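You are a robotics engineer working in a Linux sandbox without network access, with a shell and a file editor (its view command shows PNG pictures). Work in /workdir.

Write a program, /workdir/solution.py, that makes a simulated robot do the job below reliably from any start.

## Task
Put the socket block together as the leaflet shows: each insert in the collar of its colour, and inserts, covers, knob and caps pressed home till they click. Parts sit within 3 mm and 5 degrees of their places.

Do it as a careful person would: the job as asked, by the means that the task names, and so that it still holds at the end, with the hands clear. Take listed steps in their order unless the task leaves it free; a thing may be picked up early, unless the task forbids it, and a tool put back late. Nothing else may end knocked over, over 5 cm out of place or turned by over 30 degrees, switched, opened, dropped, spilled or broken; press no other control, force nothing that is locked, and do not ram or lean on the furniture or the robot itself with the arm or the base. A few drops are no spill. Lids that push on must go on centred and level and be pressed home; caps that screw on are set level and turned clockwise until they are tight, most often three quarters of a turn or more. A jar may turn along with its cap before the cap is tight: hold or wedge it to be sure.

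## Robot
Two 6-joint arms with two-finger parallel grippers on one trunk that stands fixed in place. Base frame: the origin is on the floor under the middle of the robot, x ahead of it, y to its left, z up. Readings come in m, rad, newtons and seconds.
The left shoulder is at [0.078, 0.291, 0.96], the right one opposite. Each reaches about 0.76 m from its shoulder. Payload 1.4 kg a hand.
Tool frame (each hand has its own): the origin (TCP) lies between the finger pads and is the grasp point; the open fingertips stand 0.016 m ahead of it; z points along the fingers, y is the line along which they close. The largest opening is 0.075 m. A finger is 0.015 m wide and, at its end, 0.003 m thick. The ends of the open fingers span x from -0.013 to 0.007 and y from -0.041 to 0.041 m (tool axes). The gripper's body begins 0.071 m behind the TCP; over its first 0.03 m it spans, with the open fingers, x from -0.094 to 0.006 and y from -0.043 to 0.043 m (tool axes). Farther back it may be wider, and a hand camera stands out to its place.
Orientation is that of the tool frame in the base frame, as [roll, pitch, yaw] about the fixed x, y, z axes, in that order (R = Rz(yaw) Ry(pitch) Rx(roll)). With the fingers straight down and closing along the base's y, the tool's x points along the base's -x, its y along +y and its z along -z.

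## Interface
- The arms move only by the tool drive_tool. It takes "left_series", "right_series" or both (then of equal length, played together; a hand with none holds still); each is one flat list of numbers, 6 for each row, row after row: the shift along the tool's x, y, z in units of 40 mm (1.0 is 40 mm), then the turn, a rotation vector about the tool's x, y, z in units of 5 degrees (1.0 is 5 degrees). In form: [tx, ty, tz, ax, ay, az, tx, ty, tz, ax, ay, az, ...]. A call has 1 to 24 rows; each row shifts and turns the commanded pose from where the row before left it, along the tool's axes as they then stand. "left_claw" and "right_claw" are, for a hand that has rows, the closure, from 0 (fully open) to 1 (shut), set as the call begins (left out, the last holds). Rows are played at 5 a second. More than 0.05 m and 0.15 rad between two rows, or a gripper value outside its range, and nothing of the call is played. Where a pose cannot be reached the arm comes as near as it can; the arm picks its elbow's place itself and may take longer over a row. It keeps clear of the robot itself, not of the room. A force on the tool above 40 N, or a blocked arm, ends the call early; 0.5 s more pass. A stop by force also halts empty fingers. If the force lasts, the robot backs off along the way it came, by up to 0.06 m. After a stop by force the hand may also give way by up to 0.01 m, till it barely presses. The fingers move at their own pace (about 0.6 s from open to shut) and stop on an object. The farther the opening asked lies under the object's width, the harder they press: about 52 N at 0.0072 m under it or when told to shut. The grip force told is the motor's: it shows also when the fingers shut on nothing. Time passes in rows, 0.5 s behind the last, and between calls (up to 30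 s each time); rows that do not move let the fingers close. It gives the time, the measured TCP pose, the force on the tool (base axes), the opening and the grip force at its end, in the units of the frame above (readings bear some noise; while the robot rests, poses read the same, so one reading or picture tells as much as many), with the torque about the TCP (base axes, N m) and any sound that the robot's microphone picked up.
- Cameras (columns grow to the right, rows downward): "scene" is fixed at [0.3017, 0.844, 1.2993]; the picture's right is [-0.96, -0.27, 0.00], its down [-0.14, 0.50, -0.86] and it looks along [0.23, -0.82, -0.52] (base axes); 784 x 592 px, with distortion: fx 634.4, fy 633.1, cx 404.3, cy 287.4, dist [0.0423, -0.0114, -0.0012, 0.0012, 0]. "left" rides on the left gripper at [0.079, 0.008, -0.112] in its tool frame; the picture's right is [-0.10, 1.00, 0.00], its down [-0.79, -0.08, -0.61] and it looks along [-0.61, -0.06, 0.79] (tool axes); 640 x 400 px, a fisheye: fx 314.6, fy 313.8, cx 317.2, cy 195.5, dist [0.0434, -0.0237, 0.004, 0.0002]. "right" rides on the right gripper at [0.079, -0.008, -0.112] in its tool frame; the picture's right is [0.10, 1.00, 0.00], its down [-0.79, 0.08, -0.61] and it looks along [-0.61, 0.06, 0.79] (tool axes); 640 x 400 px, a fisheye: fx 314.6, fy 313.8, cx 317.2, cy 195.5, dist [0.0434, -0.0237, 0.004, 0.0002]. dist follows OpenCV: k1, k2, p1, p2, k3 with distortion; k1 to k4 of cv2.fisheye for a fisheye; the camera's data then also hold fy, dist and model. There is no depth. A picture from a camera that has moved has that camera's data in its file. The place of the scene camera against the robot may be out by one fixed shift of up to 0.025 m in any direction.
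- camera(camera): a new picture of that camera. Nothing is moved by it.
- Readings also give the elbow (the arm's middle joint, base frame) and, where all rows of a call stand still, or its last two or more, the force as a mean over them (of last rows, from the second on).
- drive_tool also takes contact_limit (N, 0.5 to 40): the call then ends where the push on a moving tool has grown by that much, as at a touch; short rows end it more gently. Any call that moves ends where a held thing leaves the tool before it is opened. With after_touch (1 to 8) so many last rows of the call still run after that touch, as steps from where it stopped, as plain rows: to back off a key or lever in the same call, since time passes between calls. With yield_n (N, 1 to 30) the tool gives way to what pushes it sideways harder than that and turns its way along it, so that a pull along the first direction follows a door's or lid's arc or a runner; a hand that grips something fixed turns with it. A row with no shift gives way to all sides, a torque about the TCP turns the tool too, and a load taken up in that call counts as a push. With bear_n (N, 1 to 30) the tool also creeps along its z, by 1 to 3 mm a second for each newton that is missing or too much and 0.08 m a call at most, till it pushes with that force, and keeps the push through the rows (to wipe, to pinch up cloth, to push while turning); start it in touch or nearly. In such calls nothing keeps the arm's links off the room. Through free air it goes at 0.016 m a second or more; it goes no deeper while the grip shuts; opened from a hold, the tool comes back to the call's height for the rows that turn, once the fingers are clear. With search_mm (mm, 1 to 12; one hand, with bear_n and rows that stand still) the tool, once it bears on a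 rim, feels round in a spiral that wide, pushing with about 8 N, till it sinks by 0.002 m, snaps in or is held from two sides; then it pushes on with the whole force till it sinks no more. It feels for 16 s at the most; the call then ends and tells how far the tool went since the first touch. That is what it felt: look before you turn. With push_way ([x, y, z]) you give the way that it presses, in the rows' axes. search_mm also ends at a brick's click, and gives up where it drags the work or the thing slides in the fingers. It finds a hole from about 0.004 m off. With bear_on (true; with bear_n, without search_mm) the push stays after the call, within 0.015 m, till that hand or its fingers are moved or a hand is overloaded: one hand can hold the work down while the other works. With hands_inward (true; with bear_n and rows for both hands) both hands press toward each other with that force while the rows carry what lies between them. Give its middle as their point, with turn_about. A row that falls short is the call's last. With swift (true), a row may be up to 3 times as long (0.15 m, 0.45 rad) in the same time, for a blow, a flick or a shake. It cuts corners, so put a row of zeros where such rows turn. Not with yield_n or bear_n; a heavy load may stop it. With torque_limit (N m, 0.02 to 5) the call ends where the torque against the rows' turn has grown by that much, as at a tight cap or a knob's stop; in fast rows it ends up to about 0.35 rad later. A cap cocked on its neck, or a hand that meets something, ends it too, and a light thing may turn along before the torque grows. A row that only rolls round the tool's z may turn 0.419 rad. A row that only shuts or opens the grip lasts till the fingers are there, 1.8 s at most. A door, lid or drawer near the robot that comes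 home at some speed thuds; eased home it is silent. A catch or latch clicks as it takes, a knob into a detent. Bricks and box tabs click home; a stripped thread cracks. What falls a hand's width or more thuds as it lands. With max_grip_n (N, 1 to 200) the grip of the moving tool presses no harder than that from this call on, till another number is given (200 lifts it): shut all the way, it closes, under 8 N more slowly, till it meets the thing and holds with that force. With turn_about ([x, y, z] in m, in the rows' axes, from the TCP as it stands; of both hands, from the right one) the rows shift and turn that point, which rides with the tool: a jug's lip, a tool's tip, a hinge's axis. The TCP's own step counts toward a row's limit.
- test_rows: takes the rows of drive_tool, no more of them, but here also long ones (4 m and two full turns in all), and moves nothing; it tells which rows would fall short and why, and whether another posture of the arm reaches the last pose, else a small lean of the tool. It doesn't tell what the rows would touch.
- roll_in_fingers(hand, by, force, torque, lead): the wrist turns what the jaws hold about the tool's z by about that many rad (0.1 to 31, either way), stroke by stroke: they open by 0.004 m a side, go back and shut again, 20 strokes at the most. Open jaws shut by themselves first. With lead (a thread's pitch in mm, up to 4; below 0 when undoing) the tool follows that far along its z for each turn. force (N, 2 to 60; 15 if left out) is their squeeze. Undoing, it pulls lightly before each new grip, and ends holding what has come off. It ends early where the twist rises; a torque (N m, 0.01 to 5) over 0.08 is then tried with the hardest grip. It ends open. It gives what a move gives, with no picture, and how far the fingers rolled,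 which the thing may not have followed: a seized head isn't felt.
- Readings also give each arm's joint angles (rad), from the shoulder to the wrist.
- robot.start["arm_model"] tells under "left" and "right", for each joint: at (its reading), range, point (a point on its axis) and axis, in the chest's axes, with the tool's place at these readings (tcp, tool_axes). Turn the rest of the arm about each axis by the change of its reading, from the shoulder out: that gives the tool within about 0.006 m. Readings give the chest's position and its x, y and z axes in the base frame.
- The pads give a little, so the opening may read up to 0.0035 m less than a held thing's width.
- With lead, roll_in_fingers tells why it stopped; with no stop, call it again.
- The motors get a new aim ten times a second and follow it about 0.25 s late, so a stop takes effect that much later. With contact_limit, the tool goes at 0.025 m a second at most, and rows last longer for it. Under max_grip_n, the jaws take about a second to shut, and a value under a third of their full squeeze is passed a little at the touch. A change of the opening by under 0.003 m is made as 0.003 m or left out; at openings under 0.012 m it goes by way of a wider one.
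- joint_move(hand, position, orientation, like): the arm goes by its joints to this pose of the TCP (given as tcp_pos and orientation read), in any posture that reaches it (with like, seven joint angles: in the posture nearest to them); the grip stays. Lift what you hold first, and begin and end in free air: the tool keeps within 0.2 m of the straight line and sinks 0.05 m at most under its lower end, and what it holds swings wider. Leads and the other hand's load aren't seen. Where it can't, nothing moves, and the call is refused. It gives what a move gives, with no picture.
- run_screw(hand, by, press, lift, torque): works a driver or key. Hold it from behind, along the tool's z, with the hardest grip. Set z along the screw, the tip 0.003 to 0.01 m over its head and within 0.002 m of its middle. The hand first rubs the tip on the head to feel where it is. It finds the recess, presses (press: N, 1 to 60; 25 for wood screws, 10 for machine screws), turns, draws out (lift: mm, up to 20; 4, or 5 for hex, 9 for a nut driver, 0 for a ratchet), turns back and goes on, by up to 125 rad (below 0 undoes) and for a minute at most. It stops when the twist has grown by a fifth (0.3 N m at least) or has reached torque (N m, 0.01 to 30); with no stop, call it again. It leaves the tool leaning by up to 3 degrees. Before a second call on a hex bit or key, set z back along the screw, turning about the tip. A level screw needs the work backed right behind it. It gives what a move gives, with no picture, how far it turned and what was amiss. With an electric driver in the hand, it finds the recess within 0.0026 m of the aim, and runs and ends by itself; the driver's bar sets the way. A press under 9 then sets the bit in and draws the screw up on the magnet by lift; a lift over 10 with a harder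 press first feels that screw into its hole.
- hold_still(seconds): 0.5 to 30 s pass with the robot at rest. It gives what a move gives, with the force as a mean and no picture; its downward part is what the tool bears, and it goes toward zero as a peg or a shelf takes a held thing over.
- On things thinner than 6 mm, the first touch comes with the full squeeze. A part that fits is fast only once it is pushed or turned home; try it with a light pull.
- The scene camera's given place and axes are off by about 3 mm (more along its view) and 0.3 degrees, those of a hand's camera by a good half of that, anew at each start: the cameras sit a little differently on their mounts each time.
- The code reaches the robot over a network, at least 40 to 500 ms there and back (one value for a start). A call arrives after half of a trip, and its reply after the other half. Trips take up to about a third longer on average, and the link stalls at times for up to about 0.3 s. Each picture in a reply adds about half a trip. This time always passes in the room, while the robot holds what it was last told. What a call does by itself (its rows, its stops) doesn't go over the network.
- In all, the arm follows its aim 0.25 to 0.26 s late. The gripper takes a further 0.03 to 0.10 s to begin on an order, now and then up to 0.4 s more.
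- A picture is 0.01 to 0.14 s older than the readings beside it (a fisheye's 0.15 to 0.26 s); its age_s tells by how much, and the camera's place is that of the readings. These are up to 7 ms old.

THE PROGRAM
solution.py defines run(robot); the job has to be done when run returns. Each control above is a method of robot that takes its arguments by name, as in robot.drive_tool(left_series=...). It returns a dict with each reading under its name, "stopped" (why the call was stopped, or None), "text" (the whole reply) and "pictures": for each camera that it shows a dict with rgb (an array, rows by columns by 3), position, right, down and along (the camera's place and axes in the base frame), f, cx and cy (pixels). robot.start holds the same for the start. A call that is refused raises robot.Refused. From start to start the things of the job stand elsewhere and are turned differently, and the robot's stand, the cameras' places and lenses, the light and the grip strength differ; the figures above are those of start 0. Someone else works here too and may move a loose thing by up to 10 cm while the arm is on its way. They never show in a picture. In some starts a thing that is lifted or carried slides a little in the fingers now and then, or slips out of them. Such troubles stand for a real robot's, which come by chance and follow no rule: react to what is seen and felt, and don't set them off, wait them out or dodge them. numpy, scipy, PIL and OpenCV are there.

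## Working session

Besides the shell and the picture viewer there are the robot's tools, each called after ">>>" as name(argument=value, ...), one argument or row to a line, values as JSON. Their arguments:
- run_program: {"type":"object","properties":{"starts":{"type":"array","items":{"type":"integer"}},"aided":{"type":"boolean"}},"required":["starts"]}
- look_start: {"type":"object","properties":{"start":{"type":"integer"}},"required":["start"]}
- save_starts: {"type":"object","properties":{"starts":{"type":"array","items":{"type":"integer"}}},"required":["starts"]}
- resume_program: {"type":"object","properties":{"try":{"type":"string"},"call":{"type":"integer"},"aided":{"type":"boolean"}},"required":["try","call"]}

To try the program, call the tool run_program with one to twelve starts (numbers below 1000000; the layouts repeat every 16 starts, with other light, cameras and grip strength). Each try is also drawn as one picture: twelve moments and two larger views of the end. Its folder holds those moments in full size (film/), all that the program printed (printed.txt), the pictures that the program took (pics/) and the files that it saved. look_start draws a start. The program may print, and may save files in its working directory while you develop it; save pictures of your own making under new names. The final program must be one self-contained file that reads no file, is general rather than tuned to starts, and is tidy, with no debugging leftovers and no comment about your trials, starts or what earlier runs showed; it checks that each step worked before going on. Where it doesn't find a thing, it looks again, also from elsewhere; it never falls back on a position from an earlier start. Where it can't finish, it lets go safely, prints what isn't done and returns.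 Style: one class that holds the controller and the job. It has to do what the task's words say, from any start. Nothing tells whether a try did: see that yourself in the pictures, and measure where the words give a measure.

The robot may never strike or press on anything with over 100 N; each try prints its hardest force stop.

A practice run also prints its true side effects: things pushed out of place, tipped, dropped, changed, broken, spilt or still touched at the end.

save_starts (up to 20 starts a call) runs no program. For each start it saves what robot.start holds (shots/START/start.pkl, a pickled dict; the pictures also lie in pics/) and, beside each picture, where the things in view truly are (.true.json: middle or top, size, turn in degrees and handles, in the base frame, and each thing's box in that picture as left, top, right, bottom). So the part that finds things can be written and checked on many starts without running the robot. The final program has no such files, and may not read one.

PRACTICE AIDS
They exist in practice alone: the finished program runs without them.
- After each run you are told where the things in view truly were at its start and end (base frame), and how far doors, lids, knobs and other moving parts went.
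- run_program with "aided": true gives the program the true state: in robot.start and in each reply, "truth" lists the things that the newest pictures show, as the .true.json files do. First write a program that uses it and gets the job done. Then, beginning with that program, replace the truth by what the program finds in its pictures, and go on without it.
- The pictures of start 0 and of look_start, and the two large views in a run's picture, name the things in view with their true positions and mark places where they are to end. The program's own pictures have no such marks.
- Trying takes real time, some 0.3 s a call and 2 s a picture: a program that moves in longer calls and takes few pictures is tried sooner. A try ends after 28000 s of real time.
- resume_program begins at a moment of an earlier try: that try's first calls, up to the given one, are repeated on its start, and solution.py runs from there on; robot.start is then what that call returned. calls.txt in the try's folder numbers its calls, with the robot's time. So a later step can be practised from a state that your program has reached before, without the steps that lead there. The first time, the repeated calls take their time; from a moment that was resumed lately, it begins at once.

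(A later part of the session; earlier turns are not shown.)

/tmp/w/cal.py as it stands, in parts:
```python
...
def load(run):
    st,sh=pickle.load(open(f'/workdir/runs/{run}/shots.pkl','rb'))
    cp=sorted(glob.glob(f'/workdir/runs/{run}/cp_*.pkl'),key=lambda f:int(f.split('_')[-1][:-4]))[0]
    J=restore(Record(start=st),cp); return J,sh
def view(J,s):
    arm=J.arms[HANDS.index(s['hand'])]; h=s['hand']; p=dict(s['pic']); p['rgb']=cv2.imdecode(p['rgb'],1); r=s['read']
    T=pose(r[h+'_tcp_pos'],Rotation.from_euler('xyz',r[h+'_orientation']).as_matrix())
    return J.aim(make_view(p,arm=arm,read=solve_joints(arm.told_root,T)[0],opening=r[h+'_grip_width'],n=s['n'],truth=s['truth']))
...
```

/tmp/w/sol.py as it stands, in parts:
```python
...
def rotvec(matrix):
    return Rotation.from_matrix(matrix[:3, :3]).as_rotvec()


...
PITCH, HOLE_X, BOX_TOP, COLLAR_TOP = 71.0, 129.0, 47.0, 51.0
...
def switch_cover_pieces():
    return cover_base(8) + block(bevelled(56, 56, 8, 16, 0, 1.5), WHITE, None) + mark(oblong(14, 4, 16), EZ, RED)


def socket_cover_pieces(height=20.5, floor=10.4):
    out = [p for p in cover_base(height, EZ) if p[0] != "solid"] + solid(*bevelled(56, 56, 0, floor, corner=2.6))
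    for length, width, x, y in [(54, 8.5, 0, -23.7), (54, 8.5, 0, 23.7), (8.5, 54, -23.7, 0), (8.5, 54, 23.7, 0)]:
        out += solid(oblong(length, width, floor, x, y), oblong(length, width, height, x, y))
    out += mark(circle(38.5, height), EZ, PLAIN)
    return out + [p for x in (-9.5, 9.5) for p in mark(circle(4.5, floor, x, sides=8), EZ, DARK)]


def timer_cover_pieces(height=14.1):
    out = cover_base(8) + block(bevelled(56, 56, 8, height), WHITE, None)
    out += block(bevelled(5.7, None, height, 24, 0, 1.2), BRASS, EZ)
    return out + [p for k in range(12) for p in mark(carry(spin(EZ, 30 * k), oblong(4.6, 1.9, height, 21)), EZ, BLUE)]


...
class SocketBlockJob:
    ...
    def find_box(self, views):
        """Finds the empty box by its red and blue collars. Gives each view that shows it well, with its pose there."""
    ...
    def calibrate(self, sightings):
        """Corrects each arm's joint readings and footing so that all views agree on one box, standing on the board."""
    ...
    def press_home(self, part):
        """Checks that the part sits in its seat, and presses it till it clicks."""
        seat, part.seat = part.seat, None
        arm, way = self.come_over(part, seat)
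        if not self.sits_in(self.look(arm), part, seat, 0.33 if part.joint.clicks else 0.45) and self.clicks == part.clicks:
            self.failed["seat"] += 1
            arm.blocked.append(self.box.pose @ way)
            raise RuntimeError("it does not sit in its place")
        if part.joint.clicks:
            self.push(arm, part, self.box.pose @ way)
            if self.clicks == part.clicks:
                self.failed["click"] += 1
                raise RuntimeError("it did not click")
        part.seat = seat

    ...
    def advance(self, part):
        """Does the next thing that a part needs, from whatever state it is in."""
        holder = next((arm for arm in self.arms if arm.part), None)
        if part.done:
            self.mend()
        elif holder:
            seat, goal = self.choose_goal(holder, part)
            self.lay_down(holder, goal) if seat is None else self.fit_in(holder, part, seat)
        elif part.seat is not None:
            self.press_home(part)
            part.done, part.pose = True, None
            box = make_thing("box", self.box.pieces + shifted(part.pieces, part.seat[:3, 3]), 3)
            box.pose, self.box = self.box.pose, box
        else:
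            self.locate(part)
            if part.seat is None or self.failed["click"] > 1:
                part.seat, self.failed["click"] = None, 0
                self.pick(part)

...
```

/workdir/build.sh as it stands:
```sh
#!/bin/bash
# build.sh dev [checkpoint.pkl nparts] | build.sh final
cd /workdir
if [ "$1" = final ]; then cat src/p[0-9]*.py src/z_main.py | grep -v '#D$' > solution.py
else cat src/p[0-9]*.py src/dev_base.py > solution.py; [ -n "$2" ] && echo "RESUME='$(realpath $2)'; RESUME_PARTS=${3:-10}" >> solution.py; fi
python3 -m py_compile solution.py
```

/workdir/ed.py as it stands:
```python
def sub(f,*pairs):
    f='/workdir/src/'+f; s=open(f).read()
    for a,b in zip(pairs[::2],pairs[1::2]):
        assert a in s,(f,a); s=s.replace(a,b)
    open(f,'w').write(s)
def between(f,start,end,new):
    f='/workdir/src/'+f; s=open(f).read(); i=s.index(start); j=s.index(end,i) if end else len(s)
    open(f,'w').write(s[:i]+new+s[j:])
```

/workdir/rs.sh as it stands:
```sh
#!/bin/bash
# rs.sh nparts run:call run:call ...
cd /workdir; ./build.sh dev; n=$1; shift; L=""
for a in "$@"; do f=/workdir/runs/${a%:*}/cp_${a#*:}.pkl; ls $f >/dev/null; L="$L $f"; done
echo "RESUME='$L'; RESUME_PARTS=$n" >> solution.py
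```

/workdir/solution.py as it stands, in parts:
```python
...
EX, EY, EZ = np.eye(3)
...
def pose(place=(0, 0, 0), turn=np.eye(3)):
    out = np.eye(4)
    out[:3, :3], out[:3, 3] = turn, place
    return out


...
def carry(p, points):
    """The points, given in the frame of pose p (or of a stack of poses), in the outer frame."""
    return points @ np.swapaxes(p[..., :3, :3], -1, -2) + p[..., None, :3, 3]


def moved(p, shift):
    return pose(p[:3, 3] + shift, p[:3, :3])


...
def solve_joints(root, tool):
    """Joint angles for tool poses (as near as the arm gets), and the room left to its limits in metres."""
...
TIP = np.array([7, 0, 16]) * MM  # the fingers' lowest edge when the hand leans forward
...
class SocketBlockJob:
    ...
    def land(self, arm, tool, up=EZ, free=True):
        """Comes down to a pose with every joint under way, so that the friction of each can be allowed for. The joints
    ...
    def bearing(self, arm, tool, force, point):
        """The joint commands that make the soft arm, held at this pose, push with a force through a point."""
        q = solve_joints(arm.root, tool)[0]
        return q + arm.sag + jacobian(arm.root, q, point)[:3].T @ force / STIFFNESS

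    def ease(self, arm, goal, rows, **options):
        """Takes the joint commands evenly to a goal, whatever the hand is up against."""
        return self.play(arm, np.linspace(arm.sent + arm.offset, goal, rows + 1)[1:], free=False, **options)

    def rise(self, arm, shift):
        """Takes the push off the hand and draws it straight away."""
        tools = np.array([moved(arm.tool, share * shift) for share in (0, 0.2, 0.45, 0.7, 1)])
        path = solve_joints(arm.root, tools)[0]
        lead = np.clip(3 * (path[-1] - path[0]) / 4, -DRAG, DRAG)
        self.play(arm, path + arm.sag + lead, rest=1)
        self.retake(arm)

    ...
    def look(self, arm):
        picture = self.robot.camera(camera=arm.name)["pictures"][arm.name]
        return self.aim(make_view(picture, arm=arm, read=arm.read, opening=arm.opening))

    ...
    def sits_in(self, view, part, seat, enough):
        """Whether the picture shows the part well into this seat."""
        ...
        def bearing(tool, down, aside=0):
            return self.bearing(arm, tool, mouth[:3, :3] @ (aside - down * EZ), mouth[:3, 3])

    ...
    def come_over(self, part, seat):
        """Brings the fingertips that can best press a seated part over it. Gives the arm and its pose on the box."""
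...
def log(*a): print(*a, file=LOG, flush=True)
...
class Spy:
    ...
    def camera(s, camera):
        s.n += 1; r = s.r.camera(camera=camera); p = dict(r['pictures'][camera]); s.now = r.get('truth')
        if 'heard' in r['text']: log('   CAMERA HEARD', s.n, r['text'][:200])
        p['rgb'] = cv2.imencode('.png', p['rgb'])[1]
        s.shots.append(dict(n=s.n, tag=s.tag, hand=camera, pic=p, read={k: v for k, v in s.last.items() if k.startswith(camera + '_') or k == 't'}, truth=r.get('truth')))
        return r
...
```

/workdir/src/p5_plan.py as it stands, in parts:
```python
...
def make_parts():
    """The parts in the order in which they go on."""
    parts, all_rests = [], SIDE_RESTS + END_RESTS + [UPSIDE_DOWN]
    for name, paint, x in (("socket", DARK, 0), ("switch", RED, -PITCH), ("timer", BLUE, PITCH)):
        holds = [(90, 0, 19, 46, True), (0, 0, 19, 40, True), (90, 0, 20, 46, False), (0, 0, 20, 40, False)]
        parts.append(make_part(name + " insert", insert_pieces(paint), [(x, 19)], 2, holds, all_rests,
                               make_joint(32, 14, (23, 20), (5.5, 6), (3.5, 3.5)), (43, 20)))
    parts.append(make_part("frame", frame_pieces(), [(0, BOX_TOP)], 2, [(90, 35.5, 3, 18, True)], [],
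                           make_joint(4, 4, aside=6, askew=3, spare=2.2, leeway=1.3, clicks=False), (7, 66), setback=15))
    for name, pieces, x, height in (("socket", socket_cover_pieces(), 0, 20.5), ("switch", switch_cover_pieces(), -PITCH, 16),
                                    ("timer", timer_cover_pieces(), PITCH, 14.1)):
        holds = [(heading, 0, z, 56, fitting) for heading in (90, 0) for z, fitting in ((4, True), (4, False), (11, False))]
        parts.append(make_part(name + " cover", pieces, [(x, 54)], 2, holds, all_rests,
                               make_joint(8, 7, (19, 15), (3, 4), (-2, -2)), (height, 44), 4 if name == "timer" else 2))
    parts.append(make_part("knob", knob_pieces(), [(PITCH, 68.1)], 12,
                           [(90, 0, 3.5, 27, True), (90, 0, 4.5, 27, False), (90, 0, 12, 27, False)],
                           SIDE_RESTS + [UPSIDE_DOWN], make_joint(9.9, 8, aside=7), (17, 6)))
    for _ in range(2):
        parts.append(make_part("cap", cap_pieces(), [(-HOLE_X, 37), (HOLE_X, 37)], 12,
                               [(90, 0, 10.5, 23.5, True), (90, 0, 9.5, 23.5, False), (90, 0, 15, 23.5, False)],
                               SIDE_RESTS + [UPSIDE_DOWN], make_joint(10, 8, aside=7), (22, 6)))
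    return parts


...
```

```bash
cd /workdir && ls runs/053_start147/film runs/053_start147/pics | head -40; python3 - <<'EOF'
import pickle,numpy as np
st,sh=pickle.load(open('/workdir/runs/053_start147/shots.pkl','rb'))
for s in sh:
    for t in s['truth'] or []:
        if 'box' in t['name'] or 'block' in t['name'] or ('board' in t['name'] and s['n']<10): print(s['n'],s['tag'],t['name'],t['centre'],t.get('yaw'),t.get('tilt'))
EOF
```

```text
runs/053_start147/film:
00_0s.png
01_34s.png
02_100s.png
03_149s.png
04_206s.png
05_298s.png
06_414s.png
07_577s.png
08_790s.png
09_925s.png
10_1083s.png
11_1254s.png

runs/053_start147/pics:
000_left.json
000_left.png
000_right.json
000_right.png
000_scene.json
000_scene.png
006_left.json
006_left.png
008_left.json
008_left.png
011_left.json
011_left.png
013_left.json
013_left.png
016_left.json
016_left.png
018_left.json
018_left.png
022_right.json
022_right.png
025_right.json
025_right.png
027_right.json
027_right.png
030_right.json
5  wall box [0.642, -0.029, 0.777] -78.0 6
5  brown parts board [0.505, 0.039, 0.751] -83.0 0
7  wall box [0.642, -0.029, 0.777] -78.0 6
7  brown parts board [0.505, 0.039, 0.751] -83.0 0
9  wall box [0.642, -0.029, 0.777] -78.0 6
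9  brown parts board [0.505, 0.039, 0.751] -83.0 0
11  wall box [0.642, -0.029, 0.777] -78.0 6
13  wall box [0.642, -0.029, 0.777] -78.0 6
13  pizza box left front ear [0.581, 0.614, 0.741] None None
15  wall box [0.642, -0.029, 0.777] -78.0 6
18  wall box [0.642, -0.029, 0.777] -78.0 6
18  pizza box left front ear [0.581, 0.614, 0.741] None None
20  wall box [0.642, -0.029, 0.777] -78.0 6
20  pizza box left front ear [0.581, 0.614, 0.741] None None
22  wall box [0.642, -0.029, 0.777] -78.0 6
22  pizza box left front ear [0.581, 0.614, 0.741] None None
24  wall box [0.642, -0.029, 0.777] -78.0 6
24  pizza box left front ear [0.581, 0.614, 0.741] None None
26  wall box [0.642, -0.029, 0.777] -78.0 6
26  pizza box left front ear [0.581, 0.614, 0.741] None None
28  wall box [0.642, -0.029, 0.777] -78.0 6
28  pizza box left front ear [0.581, 0.614, 0.741] None None
30 socket insert wall box [0.642, -0.029, 0.777] -78.0 6
30 socket insert pizza box left front ear [0.581, 0.614, 0.741] None None
32 socket insert wall box [0.642, -0.029, 0.777] -78.0 6
32 socket insert pizza box left front ear [0.581, 0.614, 0.741] None None
34 socket insert wall box [0.642, -0.029, 0.777] -78.0 6
34 socket insert pizza box left front ear [0.581, 0.614, 0.741] None None
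38 socket insert wall box [0.642, -0.029, 0.777] -78.0 6
38 socket insert pizza box left front ear [0.581, 0.614, 0.741] None None
40 socket insert wall box [0.642, -0.029, 0.777] -78.0 6
40 socket insert socket block leaflet [0.887, -0.071, 0.873] -78.0 0
40 socket insert pizza box left front ear [0.581, 0.614, 0.741] None None
47 socket insert wall box [0.642, -0.029, 0.777] -78.0 6
47 socket insert socket block leaflet [0.887, -0.071, 0.873] -78.0 0
47 socket insert pizza box left front ear [0.581, 0.614, 0.741] None None
49 socket insert wall box [0.642, -0.029, 0.777] -78.0 6
49 socket insert socket block leaflet [0.887, -0.071, 0.873] -78.0 0
49 socket insert pizza box left front ear [0.581, 0.614, 0.741] None None
51 socket insert wall box [0.642, -0.029, 0.777] -78.0 6
51 socket insert socket block leaflet [0.887, -0.071, 0.873] -78.0 0
51 socket insert pizza box left front ear [0.581, 0.614, 0.741] None None
56 socket insert wall box [0.642, -0.029, 0.777] -78.0 6
56 socket insert socket block leaflet [0.887, -0.071, 0.873] -78.0 0
56 socket insert pizza box left front ear [0.581, 0.614, 0.741] None None
58 socket insert wall box [0.642, -0.029, 0.777] -78.0 6
58 socket insert socket block leaflet [0.887, -0.071, 0.873] -78.0 0
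58 socket insert pizza box left front ear [0.581, 0.614, 0.741] None None
60 socket insert wall box [0.642, -0.029, 0.777] -78.0 6
60 socket insert socket block leaflet [0.887, -0.071, 0.873] -78.0 0
60 socket insert pizza box left front ear [0.581, 0.614, 0.741] None None
68 socket insert wall box [0.641, -0.029, 0.777] -77.0 4
68 socket insert socket block leaflet [0.887, -0.071, 0.873] -78.0 0
68 socket insert pizza box left front ear [0.581, 0.614, 0.741] None None
73 socket insert wall box [0.642, -0.029, 0.777] -78.0 6
73 socket insert socket block leaflet [0.887, -0.071, 0.873] -78.0 0
73 socket insert pizza box left front ear [0.581, 0.614, 0.741] None None
84 switch insert wall box [0.642, -0.029, 0.777] -78.0 6
86 switch insert wall box [0.642, -0.029, 0.777] -78.0 6
88 switch insert wall box [0.642, -0.029, 0.777] -78.0 6
92 switch insert wall box [0.642, -0.029, 0.777] -78.0 6
94 switch insert wall box [0.642, -0.029, 0.777] -78.0 6
94 switch insert socket block leaflet [0.887, -0.071, 0.873] -78.0 0
96 switch insert wall box [0.642, -0.029, 0.777] -78.0 6
96 switch insert socket block leaflet [0.887, -0.071, 0.873] -78.0 0
104 switch insert wall box [0.64, -0.029, 0.777] -77.0 3
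104 switch insert socket block leaflet [0.887, -0.071, 0.873] -78.0 0
109 switch insert wall box [0.642, -0.029, 0.777] -77.0 6
109 switch insert socket block leaflet [0.887, -0.071, 0.873] -78.0 0
119 timer insert wall box [0.639, -0.029, 0.777] -77.0 0
122 timer insert wall box [0.639, -0.029, 0.777] -77.0 0
122 timer insert pizza box left front ear [0.581, 0.614, 0.741] None None
124 timer insert wall box [0.639, -0.029, 0.777] -77.0 0
124 timer insert pizza box left front ear [0.581, 0.614, 0.741] None None
128 timer insert wall box [0.639, -0.029, 0.777] -77.0 0
128 timer insert pizza box left front ear [0.581, 0.614, 0.741] None None
130 timer insert wall box [0.639, -0.029, 0.777] -77.0 0
130 timer insert socket block leaflet [0.887, -0.071, 0.873] -78.0 0
130 timer insert pizza box left front ear [0.581, 0.614, 0.741] None None
132 timer insert wall box [0.639, -0.029, 0.777] -77.0 0
132 timer insert socket block leaflet [0.887, -0.071, 0.873] -78.0 0
132 timer insert pizza box left front ear [0.581, 0.614, 0.741] None None
140 timer insert wall box [0.639, -0.029, 0.777] -77.0 0
140 timer insert socket block leaflet [0.887, -0.071, 0.873] -78.0 0
140 timer insert pizza box left front ear [0.581, 0.614, 0.741] None None
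145 timer insert wall box [0.639, -0.029, 0.777] -77.0 0
145 timer insert socket block leaflet [0.887, -0.071, 0.873] -78.0 0
145 timer insert pizza box left front ear [0.581, 0.614, 0.741] None None
157 frame wall box [0.642, -0.029, 0.777] -78.0 6
159 frame wall box [0.642, -0.029, 0.777] -78.0 6
161 frame wall box [0.642, -0.029, 0.777] -78.0 6
166 frame wall box [0.642, -0.029, 0.777] -78.0 6
169 frame wall box [0.642, -0.029, 0.777] -78.0 6
169 frame socket block leaflet [0.887, -0.071, 0.873] -78.0 0
172 frame wall box [0.642, -0.029, 0.777] -78.0 6
179 frame wall box [0.642, -0.029, 0.777] -78.0 6
181 frame wall box [0.642, -0.029, 0.777] -78.0 6
183 frame wall box [0.642, -0.029, 0.777] -78.0 6
187 frame wall box [0.642, -0.029, 0.777] -78.0 6
190 frame wall box [0.642, -0.029, 0.777] -78.0 6
190 frame socket block leaflet [0.887, -0.071, 0.873] -78.0 0
192 frame wall box [0.642, -0.029, 0.777] -78.0 6
192 frame socket block leaflet [0.887, -0.071, 0.873] -78.0 0
195 frame wall box [0.642, -0.029, 0.777] -78.0 6
195 frame socket block leaflet [0.887, -0.071, 0.873] -78.0 0
198 frame wall box [0.642, -0.029, 0.777] -78.0 6
198 frame socket block leaflet [0.887, -0.071, 0.873] -78.0 0
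203 frame wall box [0.641, -0.029, 0.777] -78.0 5
203 frame socket block leaflet [0.887, -0.071, 0.873] -78.0 0
209 frame wall box [0.642, -0.029, 0.777] -78.0 6
209 frame socket block leaflet [0.887, -0.071, 0.873] -78.0 0
209 frame pizza box left front ear [0.581, 0.614, 0.741] None None
211 socket cover wall box [0.642, -0.029, 0.777] -78.0 6
211 socket cover pizza box left front ear [0.581, 0.614, 0.741] None None
214 socket cover wall box [0.642, -0.029, 0.777] -78.0 6
216 socket cover wall box [0.642, -0.029, 0.777] -78.0 6
221 socket cover wall box [0.642, -0.029, 0.777] -78.0 6
223 socket cover wall box [0.642, -0.029, 0.777] -78.0 6
230 socket cover wall box [0.642, -0.029, 0.777] -78.0 6
233 socket cover wall box [0.642, -0.029, 0.777] -78.0 6
235 socket cover wall box [0.642, -0.029, 0.777] -78.0 6
239 socket cover wall box [0.642, -0.029, 0.777] -78.0 6
241 socket cover wall box [0.642, -0.029, 0.777] -78.0 6
241 socket cover socket block leaflet [0.887, -0.071, 0.873] -78.0 0
241 socket cover pizza box left front ear [0.581, 0.614, 0.741] None None
243 socket cover wall box [0.642, -0.029, 0.777] -78.0 6
243 socket cover socket block leaflet [0.887, -0.071, 0.873] -78.0 0
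243 socket cover pizza box left front ear [0.581, 0.614, 0.741] None None
249 socket cover wall box [0.641, -0.029, 0.777] -78.0 5
249 socket cover socket block leaflet [0.887, -0.071, 0.873] -78.0 0
249 socket cover pizza box left front ear [0.581, 0.614, 0.741] None None
254 socket cover wall box [0.642, -0.029, 0.777] -78.0 6
254 socket cover socket block leaflet [0.887, -0.071, 0.873] -78.0 0
254 socket cover pizza box left front ear [0.581, 0.614, 0.741] None None
266 switch cover wall box [0.642, -0.029, 0.777] -78.0 6
266 switch cover pizza box left front ear [0.581, 0.614, 0.741] None None
269 switch cover wall box [0.642, -0.029, 0.777] -78.0 6
271 switch cover wall box [0.642, -0.029, 0.777] -78.0 6
276 switch cover wall box [0.642, -0.029, 0.777] -78.0 6
278 switch cover wall box [0.642, -0.029, 0.777] -78.0 6
278 switch cover socket block leaflet [0.887, -0.071, 0.873] -78.0 0
280 switch cover wall box [0.642, -0.029, 0.777] -78.0 6
280 switch cover socket block leaflet [0.887, -0.071, 0.873] -78.0 0
288 switch cover wall box [0.642, -0.029, 0.777] -78.0 6
288 switch cover socket block leaflet [0.887, -0.071, 0.873] -78.0 0
293 switch cover wall box [0.642, -0.029, 0.777] -78.0 6
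293 switch cover socket block leaflet [0.887, -0.071, 0.873] -78.0 0
306 switch cover wall box [0.639, -0.029, 0.777] -78.0 0
306 switch cover socket block leaflet [0.887, -0.071, 0.873] -78.0 0
308 switch cover wall box [0.639, -0.029, 0.777] -78.0 0
308 switch cover socket block leaflet [0.887, -0.071, 0.873] -78.0 0
322 switch cover wall box [0.642, -0.029, 0.777] -78.0 6
322 switch cover socket block leaflet [0.887, -0.071, 0.873] -78.0 0
324 switch cover wall box [0.642, -0.029, 0.777] -78.0 6
324 switch cover socket block leaflet [0.887, -0.071, 0.873] -78.0 0
326 switch cover wall box [0.642, -0.029, 0.777] -78.0 6
326 switch cover socket block leaflet [0.887, -0.071, 0.873] -78.0 0
334 switch cover wall box [0.642, -0.029, 0.777] -78.0 6
334 switch cover socket block leaflet [0.887, -0.071, 0.873] -78.0 0
336 switch cover wall box [0.642, -0.029, 0.777] -78.0 6
336 switch cover socket block leaflet [0.887, -0.071, 0.873] -78.0 0
338 switch cover wall box [0.642, -0.029, 0.777] -78.0 6
338 switch cover socket block leaflet [0.887, -0.071, 0.873] -78.0 0
346 switch cover wall box [0.641, -0.029, 0.777] -78.0 4
346 switch cover socket block leaflet [0.887, -0.071, 0.873] -78.0 0
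351 switch cover wall box [0.642, -0.029, 0.777] -78.0 6
351 switch cover socket block leaflet [0.887, -0.071, 0.873] -78.0 0
360 switch cover wall box [0.639, -0.029, 0.777] -78.0 1
360 switch cover socket block leaflet [0.887, -0.071, 0.873] -78.0 0
375 switch cover wall box [0.639, -0.029, 0.777] -78.0 0
375 switch cover socket block leaflet [0.887, -0.071, 0.873] -78.0 0
375 switch cover pizza box left front ear [0.581, 0.614, 0.741] None None
388 switch cover wall box [0.642, -0.029, 0.777] -78.0 6
388 switch cover socket block leaflet [0.887, -0.071, 0.873] -78.0 0
388 switch cover pizza box left front ear [0.581, 0.614, 0.741] None None
401 timer cover wall box [0.642, -0.029, 0.777] -78.0 6
401 timer cover pizza box left front ear [0.581, 0.614, 0.741] None None
401 timer cover socket block leaflet [0.887, -0.071, 0.873] -78.0 0
403 timer cover wall box [0.642, -0.029, 0.777] -78.0 6
403 timer cover pizza box left front ear [0.581, 0.614, 0.741] None None
403 timer cover socket block leaflet [0.887, -0.071, 0.873] -78.0 0
405 timer cover wall box [0.642, -0.029, 0.777] -78.0 6
405 timer cover pizza box left front ear [0.581, 0.614, 0.741] None None
405 timer cover socket block leaflet [0.887, -0.071, 0.873] -78.0 0
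410 timer cover wall box [0.642, -0.029, 0.777] -78.0 6
410 timer cover pizza box left front ear [0.581, 0.614, 0.741] None None
410 timer cover socket block leaflet [0.887, -0.071, 0.873] -78.0 0
412 timer cover wall box [0.642, -0.029, 0.777] -78.0 6
412 timer cover socket block leaflet [0.887, -0.071, 0.873] -78.0 0
412 timer cover pizza box left front ear [0.581, 0.614, 0.741] None None
414 timer cover wall box [0.642, -0.029, 0.777] -78.0 6
414 timer cover socket block leaflet [0.887, -0.071, 0.873] -78.0 0
414 timer cover pizza box left front ear [0.581, 0.614, 0.741] None None
422 timer cover wall box [0.642, -0.029, 0.777] -78.0 5
422 timer cover socket block leaflet [0.887, -0.071, 0.873] -78.0 0
422 timer cover pizza box left front ear [0.581, 0.614, 0.741] None None
425 timer cover wall box [0.642, -0.029, 0.777] -78.0 6
425 timer cover socket block leaflet [0.887, -0.071, 0.873] -78.0 0
425 timer cover pizza box left front ear [0.581, 0.614, 0.741] None None
433 timer cover wall box [0.643, -0.029, 0.776] -78.0 6
433 timer cover socket block leaflet [0.887, -0.071, 0.873] -78.0 0
433 timer cover pizza box left front ear [0.581, 0.614, 0.741] None None
436 timer cover wall box [0.643, -0.029, 0.776] -78.0 6
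436 timer cover pizza box left front ear [0.581, 0.614, 0.741] None None
443 timer cover wall box [0.643, -0.029, 0.776] -78.0 6
443 timer cover pizza box left front ear [0.581, 0.614, 0.741] None None
445 timer cover wall box [0.643, -0.029, 0.776] -78.0 6
445 timer cover pizza box left front ear [0.581, 0.614, 0.741] None None
447 timer cover wall box [0.643, -0.029, 0.776] -78.0 6
447 timer cover pizza box left front ear [0.581, 0.614, 0.741] None None
451 timer cover wall box [0.643, -0.029, 0.776] -78.0 6
451 timer cover pizza box left front ear [0.581, 0.614, 0.741] None None
453 timer cover wall box [0.643, -0.029, 0.776] -78.0 6
453 timer cover socket block leaflet [0.887, -0.071, 0.873] -78.0 0
453 timer cover pizza box left front ear [0.581, 0.614, 0.741] None None
455 timer cover wall box [0.643, -0.029, 0.776] -78.0 6
455 timer cover socket block leaflet [0.887, -0.071, 0.873] -78.0 0
455 timer cover pizza box left front ear [0.581, 0.614, 0.741] None None
461 timer cover wall box [0.643, -0.029, 0.776] -78.0 6
461 timer cover socket block leaflet [0.887, -0.071, 0.873] -78.0 0
461 timer cover pizza box left front ear [0.581, 0.614, 0.741] None None
466 timer cover wall box [0.643, -0.029, 0.776] -78.0 6
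466 timer cover socket block leaflet [0.887, -0.071, 0.873] -78.0 0
466 timer cover pizza box left front ear [0.581, 0.614, 0.741] None None
477 knob wall box [0.643, -0.029, 0.776] -78.0 6
477 knob pizza box left front ear [0.581, 0.614, 0.741] None None
479 knob wall box [0.643, -0.029, 0.776] -78.0 6
479 knob pizza box left front ear [0.581, 0.614, 0.741] None None
481 knob wall box [0.643, -0.029, 0.776] -78.0 6
481 knob pizza box left front ear [0.581, 0.614, 0.741] None None
485 knob wall box [0.643, -0.029, 0.776] -78.0 6
485 knob pizza box left front ear [0.581, 0.614, 0.741] None None
487 knob wall box [0.643, -0.029, 0.776] -78.0 6
487 knob socket block leaflet [0.887, -0.071, 0.873] -78.0 0
487 knob pizza box left front ear [0.581, 0.614, 0.741] None None
489 knob wall box [0.643, -0.029, 0.776] -78.0 6
489 knob socket block leaflet [0.887, -0.071, 0.873] -78.0 0
489 knob pizza box left front ear [0.581, 0.614, 0.741] None None
494 knob wall box [0.643, -0.029, 0.776] -78.0 6
494 knob socket block leaflet [0.887, -0.071, 0.873] -78.0 0
494 knob pizza box left front ear [0.581, 0.614, 0.741] None None
499 knob wall box [0.643, -0.029, 0.776] -78.0 6
499 knob socket block leaflet [0.887, -0.071, 0.873] -78.0 0
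499 knob pizza box left front ear [0.581, 0.614, 0.741] None None
509 cap wall box [0.643, -0.029, 0.776] -78.0 6
509 cap pizza box left front ear [0.581, 0.614, 0.741] None None
509 cap socket block leaflet [0.887, -0.071, 0.873] -78.0 0
512 cap wall box [0.643, -0.029, 0.776] -78.0 6
512 cap socket block leaflet [0.887, -0.071, 0.873] -78.0 0
514 cap wall box [0.643, -0.029, 0.776] -78.0 6
514 cap socket block leaflet [0.887, -0.071, 0.873] -78.0 0
518 cap wall box [0.643, -0.029, 0.776] -78.0 6
518 cap socket block leaflet [0.887, -0.071, 0.873] -78.0 0
520 cap wall box [0.643, -0.029, 0.776] -78.0 6
520 cap socket block leaflet [0.887, -0.071, 0.873] -78.0 0
522 cap wall box [0.643, -0.029, 0.776] -78.0 6
522 cap socket block leaflet [0.887, -0.071, 0.873] -78.0 0
527 cap wall box [0.643, -0.029, 0.776] -78.0 6
527 cap socket block leaflet [0.887, -0.071, 0.873] -78.0 0
532 cap wall box [0.643, -0.029, 0.776] -78.0 6
532 cap socket block leaflet [0.887, -0.071, 0.873] -78.0 0
541 cap wall box [0.643, -0.029, 0.776] -78.0 6
541 cap socket block leaflet [0.887, -0.071, 0.873] -78.0 0
544 cap wall box [0.643, -0.029, 0.776] -78.0 6
544 cap pizza box left front ear [0.581, 0.614, 0.741] None None
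544 cap socket block leaflet [0.887, -0.071, 0.873] -78.0 0
546 cap wall box [0.643, -0.029, 0.776] -78.0 6
546 cap pizza box left front ear [0.581, 0.614, 0.741] None None
548 cap wall box [0.643, -0.029, 0.776] -78.0 6
548 cap socket block leaflet [0.887, -0.071, 0.873] -78.0 0
548 cap pizza box left front ear [0.581, 0.614, 0.741] None None
550 cap wall box [0.643, -0.029, 0.776] -78.0 6
550 cap socket block leaflet [0.887, -0.071, 0.873] -78.0 0
550 cap pizza box left front ear [0.581, 0.614, 0.741] None None
554 cap wall box [0.643, -0.029, 0.776] -78.0 6
554 cap socket block leaflet [0.887, -0.071, 0.873] -78.0 0
554 cap pizza box left front ear [0.581, 0.614, 0.741] None None
556 cap wall box [0.643, -0.029, 0.776] -78.0 6
556 cap socket block leaflet [0.887, -0.071, 0.873] -78.0 0
556 cap pizza box left front ear [0.581, 0.614, 0.741] None None
558 cap wall box [0.643, -0.029, 0.776] -78.0 6
558 cap socket block leaflet [0.887, -0.071, 0.873] -78.0 0
558 cap pizza box left front ear [0.581, 0.614, 0.741] None None
562 cap wall box [0.643, -0.029, 0.776] -78.0 6
562 cap socket block leaflet [0.887, -0.071, 0.873] -78.0 0
562 cap pizza box left front ear [0.581, 0.614, 0.741] None None
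564 cap wall box [0.643, -0.029, 0.776] -78.0 6
564 cap socket block leaflet [0.887, -0.071, 0.873] -78.0 0
564 cap pizza box left front ear [0.581, 0.614, 0.741] None None
566 cap wall box [0.643, -0.029, 0.776] -78.0 6
566 cap socket block leaflet [0.887, -0.071, 0.873] -78.0 0
566 cap pizza box left front ear [0.581, 0.614, 0.741] None None
571 cap wall box [0.643, -0.029, 0.776] -78.0 6
571 cap socket block leaflet [0.887, -0.071, 0.873] -78.0 0
571 cap pizza box left front ear [0.581, 0.614, 0.741] None None
576 cap wall box [0.643, -0.029, 0.776] -78.0 6
576 cap socket block leaflet [0.887, -0.071, 0.873] -78.0 0
576 cap pizza box left front ear [0.581, 0.614, 0.741] None None
```

```bash
cd /workdir && ./rs.sh 1 053_start147:291 && cat >> solution.py <<'EOF'
def experiment(J):
    part=[p for p in J.parts if not p.done][0]; part.clicks=J.clicks
    seat=part.seat
    arm, way = J.come_over(part, seat)
    J.sits_in(J.look(arm), part, seat, 0.33)
    tool=J.box.pose@way
    up, tip = J.box.pose[:3, 2], carry(tool, TIP[None])[0]
    J.land(arm, moved(tool, 0.004 * up))
    for depth in (0.002, 0.005):
        J.land(arm, moved(tool, -depth * up), free=False)
    q0=solve_joints(arm.root,tool)[0]
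    log('q0',np.degrees(q0),'room',solve_joints(arm.root,tool)[1]*1000)
    def tell(f):
        r=J.reply
        log('F',f,'tip',(carry(arm.tool, TIP[None])[0] - tip) @ J.box.pose[:3, :3] * 1000,'dq',np.degrees(arm.q-q0),'cmd',np.degrees(arm.sent-arm.read),'force',r[arm.name+'_contact_force'],r[arm.name+'_ft_torque'],J.clicks)
        rr=J.robot.r.camera(camera='scene'); cv2.imwrite(f'sc_{f}.png',rr['pictures']['scene']['rgb'][...,::-1])
        log('   ',[(t['name'],t['centre'],t.get('tilt')) for t in rr['truth'] if t['name'] in('wall box','switch cover','switch insert','cover frame','socket cover')])
    tell(0)
    for f in (4,10,14,18,20,22,24):
        ok=J.ease(arm,J.bearing(arm,tool,-f*up,tip),3,rest=3); tell(f)
        if not ok or J.clicks>part.clicks: break
    J.ease(arm, arm.q + arm.sag, 2); J.rise(arm, 0.035 * EZ); tell(99)
EOF
```

```text
(no output)
```

>>> resume_program(
  try="053_start147",
  call=291,
  aided=true,
)

```text
start 147: the program ran to its end; ended at 653 s after 18 calls; force stops 0; side effects: none; picture: runs/054_start147/film.png
truly, at the start (base frame, m): wall box middle [0.642, -0.029, 0.777], turned -78.0 degrees; cover frame middle [0.492, 0.247, 0.765], turned 7.0 degrees; switch insert middle [0.48, 0.122, 0.773], turned -83.0 degrees; socket insert middle [0.345, -0.183, 0.76], turned 104.0 degrees; timer insert middle [0.386, -0.086, 0.773], turned 123.0 degrees; switch cover middle [0.395, 0.005, 0.76], turned 49.0 degrees; socket cover middle [0.361, 0.103, 0.762], turned 6.0 degrees; timer cover middle [0.536, -0.338, 0.752], turned 160.0 degrees; timer knob middle [0.438, -0.22, 0.76], turned -163.0 degrees; blanking cap middle [0.466, -0.111, 0.763], turned -8.0 degrees; blanking cap middle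 [0.487, -0.029, 0.763], turned -120.0 degrees; brown parts board middle [0.505, 0.039, 0.751], turned -83.0 degrees
truly, at the end (base frame, m): wall box middle [0.642, -0.029, 0.777], turned -78.0 degrees; cover frame middle [0.645, -0.029, 0.802], turned 102.0 degrees; switch insert middle [0.628, 0.04, 0.794], turned -78.0 degrees; timer insert middle [0.658, -0.099, 0.791], turned 102.0 degrees; switch cover middle [0.631, 0.041, 0.816], turned 102.0 degrees; socket cover middle [0.646, -0.029, 0.816], turned -77.0 degrees; timer cover middle [0.536, -0.338, 0.752], turned 160.0 degrees; timer knob middle [0.437, -0.22, 0.76], turned -163.0 degrees; blanking cap middle [0.466, -0.111, 0.763], turned -8.0 degrees; blanking cap middle [0.487, -0.029, 0.763], turned -120.0 degrees; brown parts board middle [0.505, 0.039, 0.751], turned -83.0 degrees; socket block leaflet middle [0.887, -0.071, 0.873], turned -78.0 degrees; tart middle [0.616, 0.383, 0.754], turned 147.0 degrees; tart middle [0.7, 0.383, 0.754], turned -99.0 degrees; tart middle [0.784, 0.383, 0.754], turned 15.0 degrees; baking tray middle [0.7, 0.424, 0.744], turned 90.0 degrees
truly, parts that move: pizza box left front ear turns from 90 (shut) to 0 (open) degrees: -0 at the start, -0 to -0 on the way, -0 at the end
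```

```bash
cd /workdir; cut -c1-260 runs/054_start147/dev.log; ls runs/054_start147
```

```text
RESUME /workdir/runs/053_start147/cp_291.pkl 0.00037320508075695764
   press left 21 0.69
   see box 0.65 [-0.6 -2.0  1.0] [-0.6 -0.2  0.5]
   pic 293
   sits 0.51 [-0.1 -0.0  0.7]
   pic 293
   seat off [-0.1 -0.0  0.7] [0.5 0.3 0.0]
q0 [-33.9  57.4  62.9  17.1  35.8 -33.4] room 38.46038660061818
F 0 tip [1.0 0.6 2.9] dq [-0.1 -0.2  0.2 -0.5  0.3 -0.0] cmd [-0.3 -0.4  2.2 -1.1 -0.4 -0.6] force [-1.2, 0.4, 0.7] [0.0, -0.04, 0.0] 4
    [('wall box', [0.642, -0.029, 0.777], 6), ('cover frame', [0.645, -0.029, 0.802], 6), ('switch insert', [0.628, 0.04, 0.794], 6), ('switch cover', [0.63, 0.04, 0.816], 6), ('socket cover', [0.646, -0.029, 0.816], 6)]
F 4 tip [-0.4 -6.8 -6.4] dq [-0.2  0.1 -0.1  1.9 -0.9 -0.2] cmd [-0.5 -0.0  2.6  1.0 -0.5 -0.0] force [-1.6, 0.4, 2.4] [-0.04, -0.04, 0.0] 4
    [('wall box', [0.64, -0.029, 0.777], 2), ('cover frame', [0.641, -0.029, 0.802], 2), ('switch insert', [0.625, 0.04, 0.793], 2), ('switch cover', [0.626, 0.041, 0.816], 2), ('socket cover', [0.641, -0.029, 0.817], 2)]
F 10 tip [  0.8 -10.3 -11.7] dq [-0.5  0.3  0.2  2.0 -1.5  0.1] cmd [-0.5  2.3  4.0  5.8 -2.4 -0.3] force [1.9, -2.3, 8.3] [0.12, -0.04, -0.01] 4
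    [('wall box', [0.639, -0.029, 0.777], 0), ('cover frame', [0.64, -0.029, 0.802], 0), ('switch insert', [0.624, 0.04, 0.792], 0), ('switch cover', [0.624, 0.041, 0.815], 3), ('socket cover', [0.639, -0.029, 0.817], 0)]
F 14 tip [ -0.2 -12.5 -15.1] dq [-0.5  0.3  0.6  2.2 -1.8  0.5] cmd [-0.6  4.0  4.7  8.9 -3.8 -0.8] force [1.5, -1.1, 12.4] [0.25, -0.02, -0.02] 4
    [('wall box', [0.639, -0.029, 0.777], 0), ('cover frame', [0.64, -0.029, 0.802], 0), ('switch insert', [0.624, 0.04, 0.792], 0), ('switch cover', [0.624, 0.041, 0.815], 3), ('socket cover', [0.639, -0.029, 0.817], 0)]
   call 300 ['stopped in row 6 (left hand): the arm was blocked (hand on something outside); the commanded pose is now the m']
F 18 tip [ 2.9 -8.2 -5.4] dq [-0.7 -0.1  0.4  0.8 -0.7  0.9] cmd [0.0 0.0 0.0 0.0 0.0 0.0] force [-0.6, 0.0, 0.6] [-0.01, -0.05, 0.04] 4
    [('wall box', [0.639, -0.029, 0.777], 0), ('cover frame', [0.64, -0.029, 0.802], 0), ('switch insert', [0.624, 0.04, 0.792], 0), ('switch cover', [0.624, 0.04, 0.815], 0), ('socket cover', [0.639, -0.029, 0.817], 0)]
F 99 tip [  0.5 -28.6  26.0] dq [-1.2 -3.9 -2.4 10.7 -2.3  0.8] cmd [-0.0 -0.5 -0.2  0.1  0.0 -0.1] force [3.3, -2.4, -0.3] [-0.01, -0.01, 0.02] 4
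    [('wall box', [0.642, -0.029, 0.777], 6), ('cover frame', [0.645, -0.029, 0.802], 6), ('switch insert', [0.628, 0.04, 0.794], 6), ('switch cover', [0.631, 0.041, 0.816], 6), ('socket cover', [0.646, -0.029, 0.816], 6)]
calls.txt
dev.log
film
film.png
pics
printed.txt
sc_0.png
sc_10.png
sc_14.png
sc_18.png
sc_4.png
sc_99.png
shots.pkl
solution.py
```

```bash
cd /workdir && python3 - <<'EOF'
import cv2,numpy as np,json
c=json.load(open('runs/053_start147/pics/000_scene.json'))
P=np.array([0.625,0.04,0.82])-c['position']; u=c['cx']+c['f']*(P@c['right'])/(P@c['along']); v=c['cy']+c['f']*(P@c['down'])/(P@c['along']); u,v=int(u),int(v)
ims=[cv2.resize(cv2.imread(f'runs/054_start147/sc_{f}.png')[v-50:v+50,u-50:u+100],None,fx=4,fy=4,interpolation=cv2.INTER_CUBIC) for f in (0,4,10,14)]
cv2.imwrite('v/s.png',np.vstack([np.hstack(ims[:2]),np.hstack(ims[2:])]))
EOF
```

```text
(no output)
```

View /workdir/v/s.png

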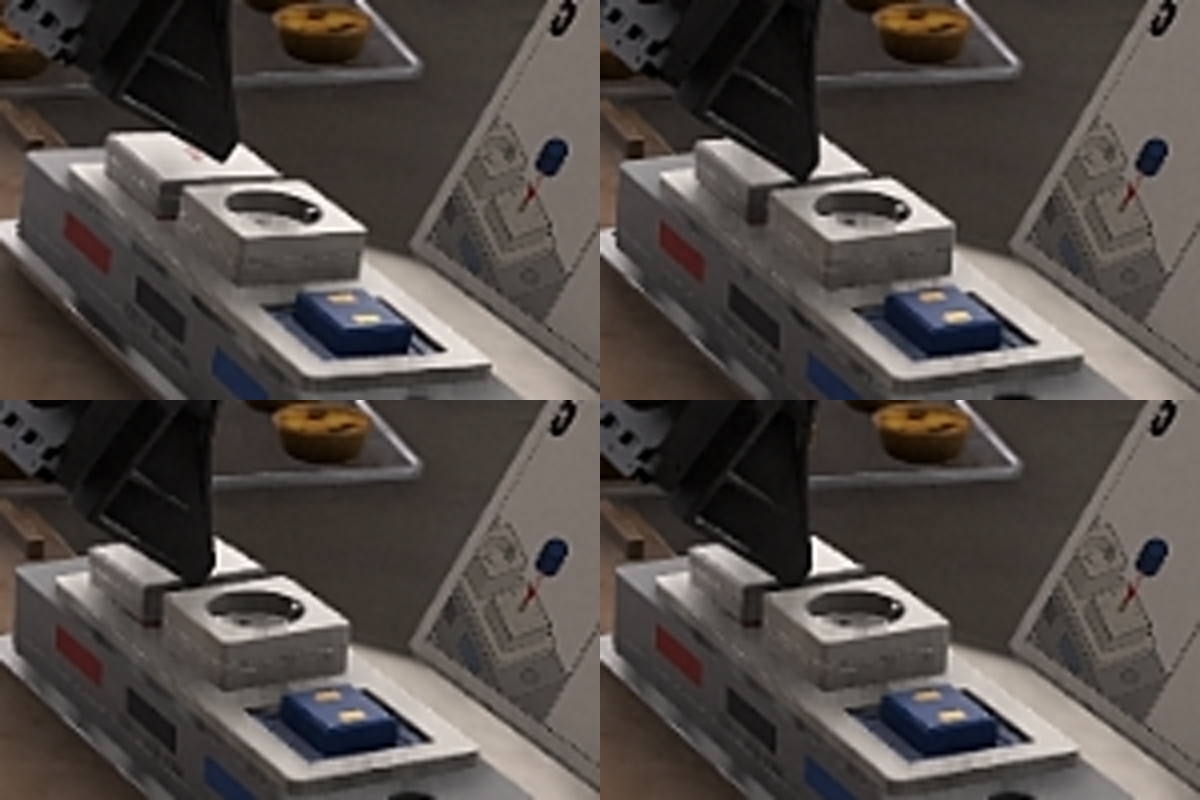

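```bash
cd /workdir && cat > /tmp/e.py <<'EOF'
from ed import *
sub('p5_plan.py','''    for name, pieces, x, height in (("socket", socket_cover_pieces(), 0, 20.5), ("switch", switch_cover_pieces(), -PITCH, 16),
                                    ("timer", timer_cover_pieces(), PITCH, 14.1)):
''','''    for name, pieces, x, press in (("socket", socket_cover_pieces(), 0, (20.5, 44)),
                                   ("switch", switch_cover_pieces(), -PITCH, (16, 14)),
                                   ("timer", timer_cover_pieces(), PITCH, (14.1, 24))):
''','(height, 44), 4 if','press, 4 if')
EOF
PYTHONPATH=. python3 /tmp/e.py; ./rs.sh 1 053_start147:291
```

```text
(no output)
```

>>> resume_program(
  try="053_start147",
  call=291,
  aided=true,
)

```text
start 147: the program ran to its end; ended at 655 s after 12 calls; force stops 0; side effects: none; picture: runs/055_start147/film.png
truly, at the start (base frame, m): wall box middle [0.642, -0.029, 0.777], turned -78.0 degrees; cover frame middle [0.492, 0.247, 0.765], turned 7.0 degrees; switch insert middle [0.48, 0.122, 0.773], turned -83.0 degrees; socket insert middle [0.345, -0.183, 0.76], turned 104.0 degrees; timer insert middle [0.386, -0.086, 0.773], turned 123.0 degrees; switch cover middle [0.395, 0.005, 0.76], turned 49.0 degrees; socket cover middle [0.361, 0.103, 0.762], turned 6.0 degrees; timer cover middle [0.536, -0.338, 0.752], turned 160.0 degrees; timer knob middle [0.438, -0.22, 0.76], turned -163.0 degrees; blanking cap middle [0.466, -0.111, 0.763], turned -8.0 degrees; blanking cap middle [0.487, -0.029, 0.763], turned -120.0 degrees; brown parts board middle [0.505, 0.039, 0.751], turned -83.0 degrees
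truly, at the end (base frame, m): wall box middle [0.639, -0.029, 0.777], turned -78.0 degrees; cover frame middle [0.64, -0.029, 0.802], turned 102.0 degrees; switch insert middle [0.624, 0.04, 0.793], turned -78.0 degrees; timer insert middle [0.655, -0.099, 0.793], turned 102.0 degrees; switch cover middle [0.624, 0.04, 0.814], turned 102.0 degrees; socket cover middle [0.64, -0.029, 0.817], turned -77.0 degrees; timer cover middle [0.536, -0.338, 0.752], turned 160.0 degrees; timer knob middle [0.437, -0.22, 0.76], turned -163.0 degrees; blanking cap middle [0.466, -0.111, 0.763], turned -8.0 degrees; blanking cap middle [0.487, -0.029, 0.763], turned -120.0 degrees; tart middle [0.616, 0.466, 0.754], turned 90.0 degrees; tart middle [0.616, 0.383, 0.754], turned 147.0 degrees; pizza box left front ear middle [0.581, 0.614, 0.741], turned to -0.0 degrees (shut 90.0, open 0.0)
truly, parts that move: pizza box left front ear turns from 90 (shut) to 0 (open) degrees: -0 at the start, -0 to -0 on the way, -0 at the end
```

```bash
cd /workdir; cut -c1-160 runs/055_start147/dev.log
```

```text
RESUME /workdir/runs/053_start147/cp_291.pkl 0.00037320508075695764
PART switch cover 291
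   press left 21 0.61
   see box 0.65 [ 0.4 -2.7  2.5] [-0.7 -0.3  0.4]
   pic 293
   sits 0.5 [-0.1 -0.0  0.9]
   pic 293
   seat off [-0.1 -0.0  0.9] [0.4 0.2 0.0]
      tip [-1.2 -4.4 -7.1] 4
      tip 14 [-2.5 -5.2 -6.7] 4
      tip 20 [-1.8 -7.5 -7.9] 4
   call 300 ['heard: snap']
      tip 24 [-1.6 -8.9 -8.9] 5
   cp 302 t 650.8 cpu 2
END ['timer cover', 'knob', 'cap', 'cap'] 303 655.3
```

```bash
cd /workdir && cat > /tmp/e.py <<'EOF'
from ed import *
sub('p70_work.py','''                self.failed["click"] += 1
''','''                self.failed["click"] += 1
                arm.blocked.append(self.box.pose @ way)
''','self.failed["click"] > 1','self.failed["click"] > 2')
EOF
PYTHONPATH=. python3 /tmp/e.py; ./build.sh dev; cp solution.py /tmp/w/sol.py; cd /tmp/w; cat > t_cal.py <<'EOF'
from cal import *
for run in ('053_start113','053_start147'):
    J,sh=load(run)
    for a in J.arms: a.offset,a.root=np.zeros(6),a.told_root
    V=[view(J,s) for s in sh[:12]]; S=J.find_box(V); J.note=lambda r:None; J.reply=None; J.calibrate(S)
    for a in J.arms: print(a.name,'offset',np.degrees(a.offset),'root',(a.root-a.told_root)[:3,3]*1000,np.degrees(rotvec(a.root)))
    print(J.box.pose[:3,3]*1000,np.degrees(rotvec(J.box.pose)))
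EOF
python3 t_cal.py; cat /workdir/sm.sh
```

```text
left offset [ 0.4  0.2  0.0  0.7 -1.0  2.6] root [  3.3  -5.5 -10.7] [ 0.1 -1.5  0.0]
right offset [-0.2  0.6 -0.4 -4.4  1.6  0.8] root [-18.4  -6.0  -0.9] [-0.0 -0.8 -0.0]
[613.3  55.7 752.1] [  0.3  -0.1 -88.5]
left offset [-0.1  0.3  0.4  1.9 -0.1  1.2] root [ 7.4 -3.3 -5.4] [ 0.0 -1.0 -0.0]
right offset [-0.1  0.6  0.3 -2.5  0.8  0.0] root [-6.6 -3.8 -1.2] [-0.6 -1.5 -0.0]
[644.1 -30.6 750.4] [ -4.1   3.9 -76.8]
#!/bin/bash
# summary of runs: sm.sh 025
for d in /workdir/runs/$1*; do echo "== $(basename $d): $(grep -h 'PART\|INJECT\|TROUBLE\|END\|goal stage\|stopped\|thud\|refind\|out of reach' $d/dev.log | sed 's/^PART \(..\)[a-z]* *\(.\?\)[a-z]* /\1\2@/; s/ *goal stage.*/stage/; s/TROUBLE /!/; s/INJECT \([a-z]*\).*/<\1>/; s/stopped in row [0-9]* (.* hand): //; s/^ *call //' | cut -c1-40 | tr '\n' ' ') $(cat $d/printed.txt 2>/dev/null)"; done
```

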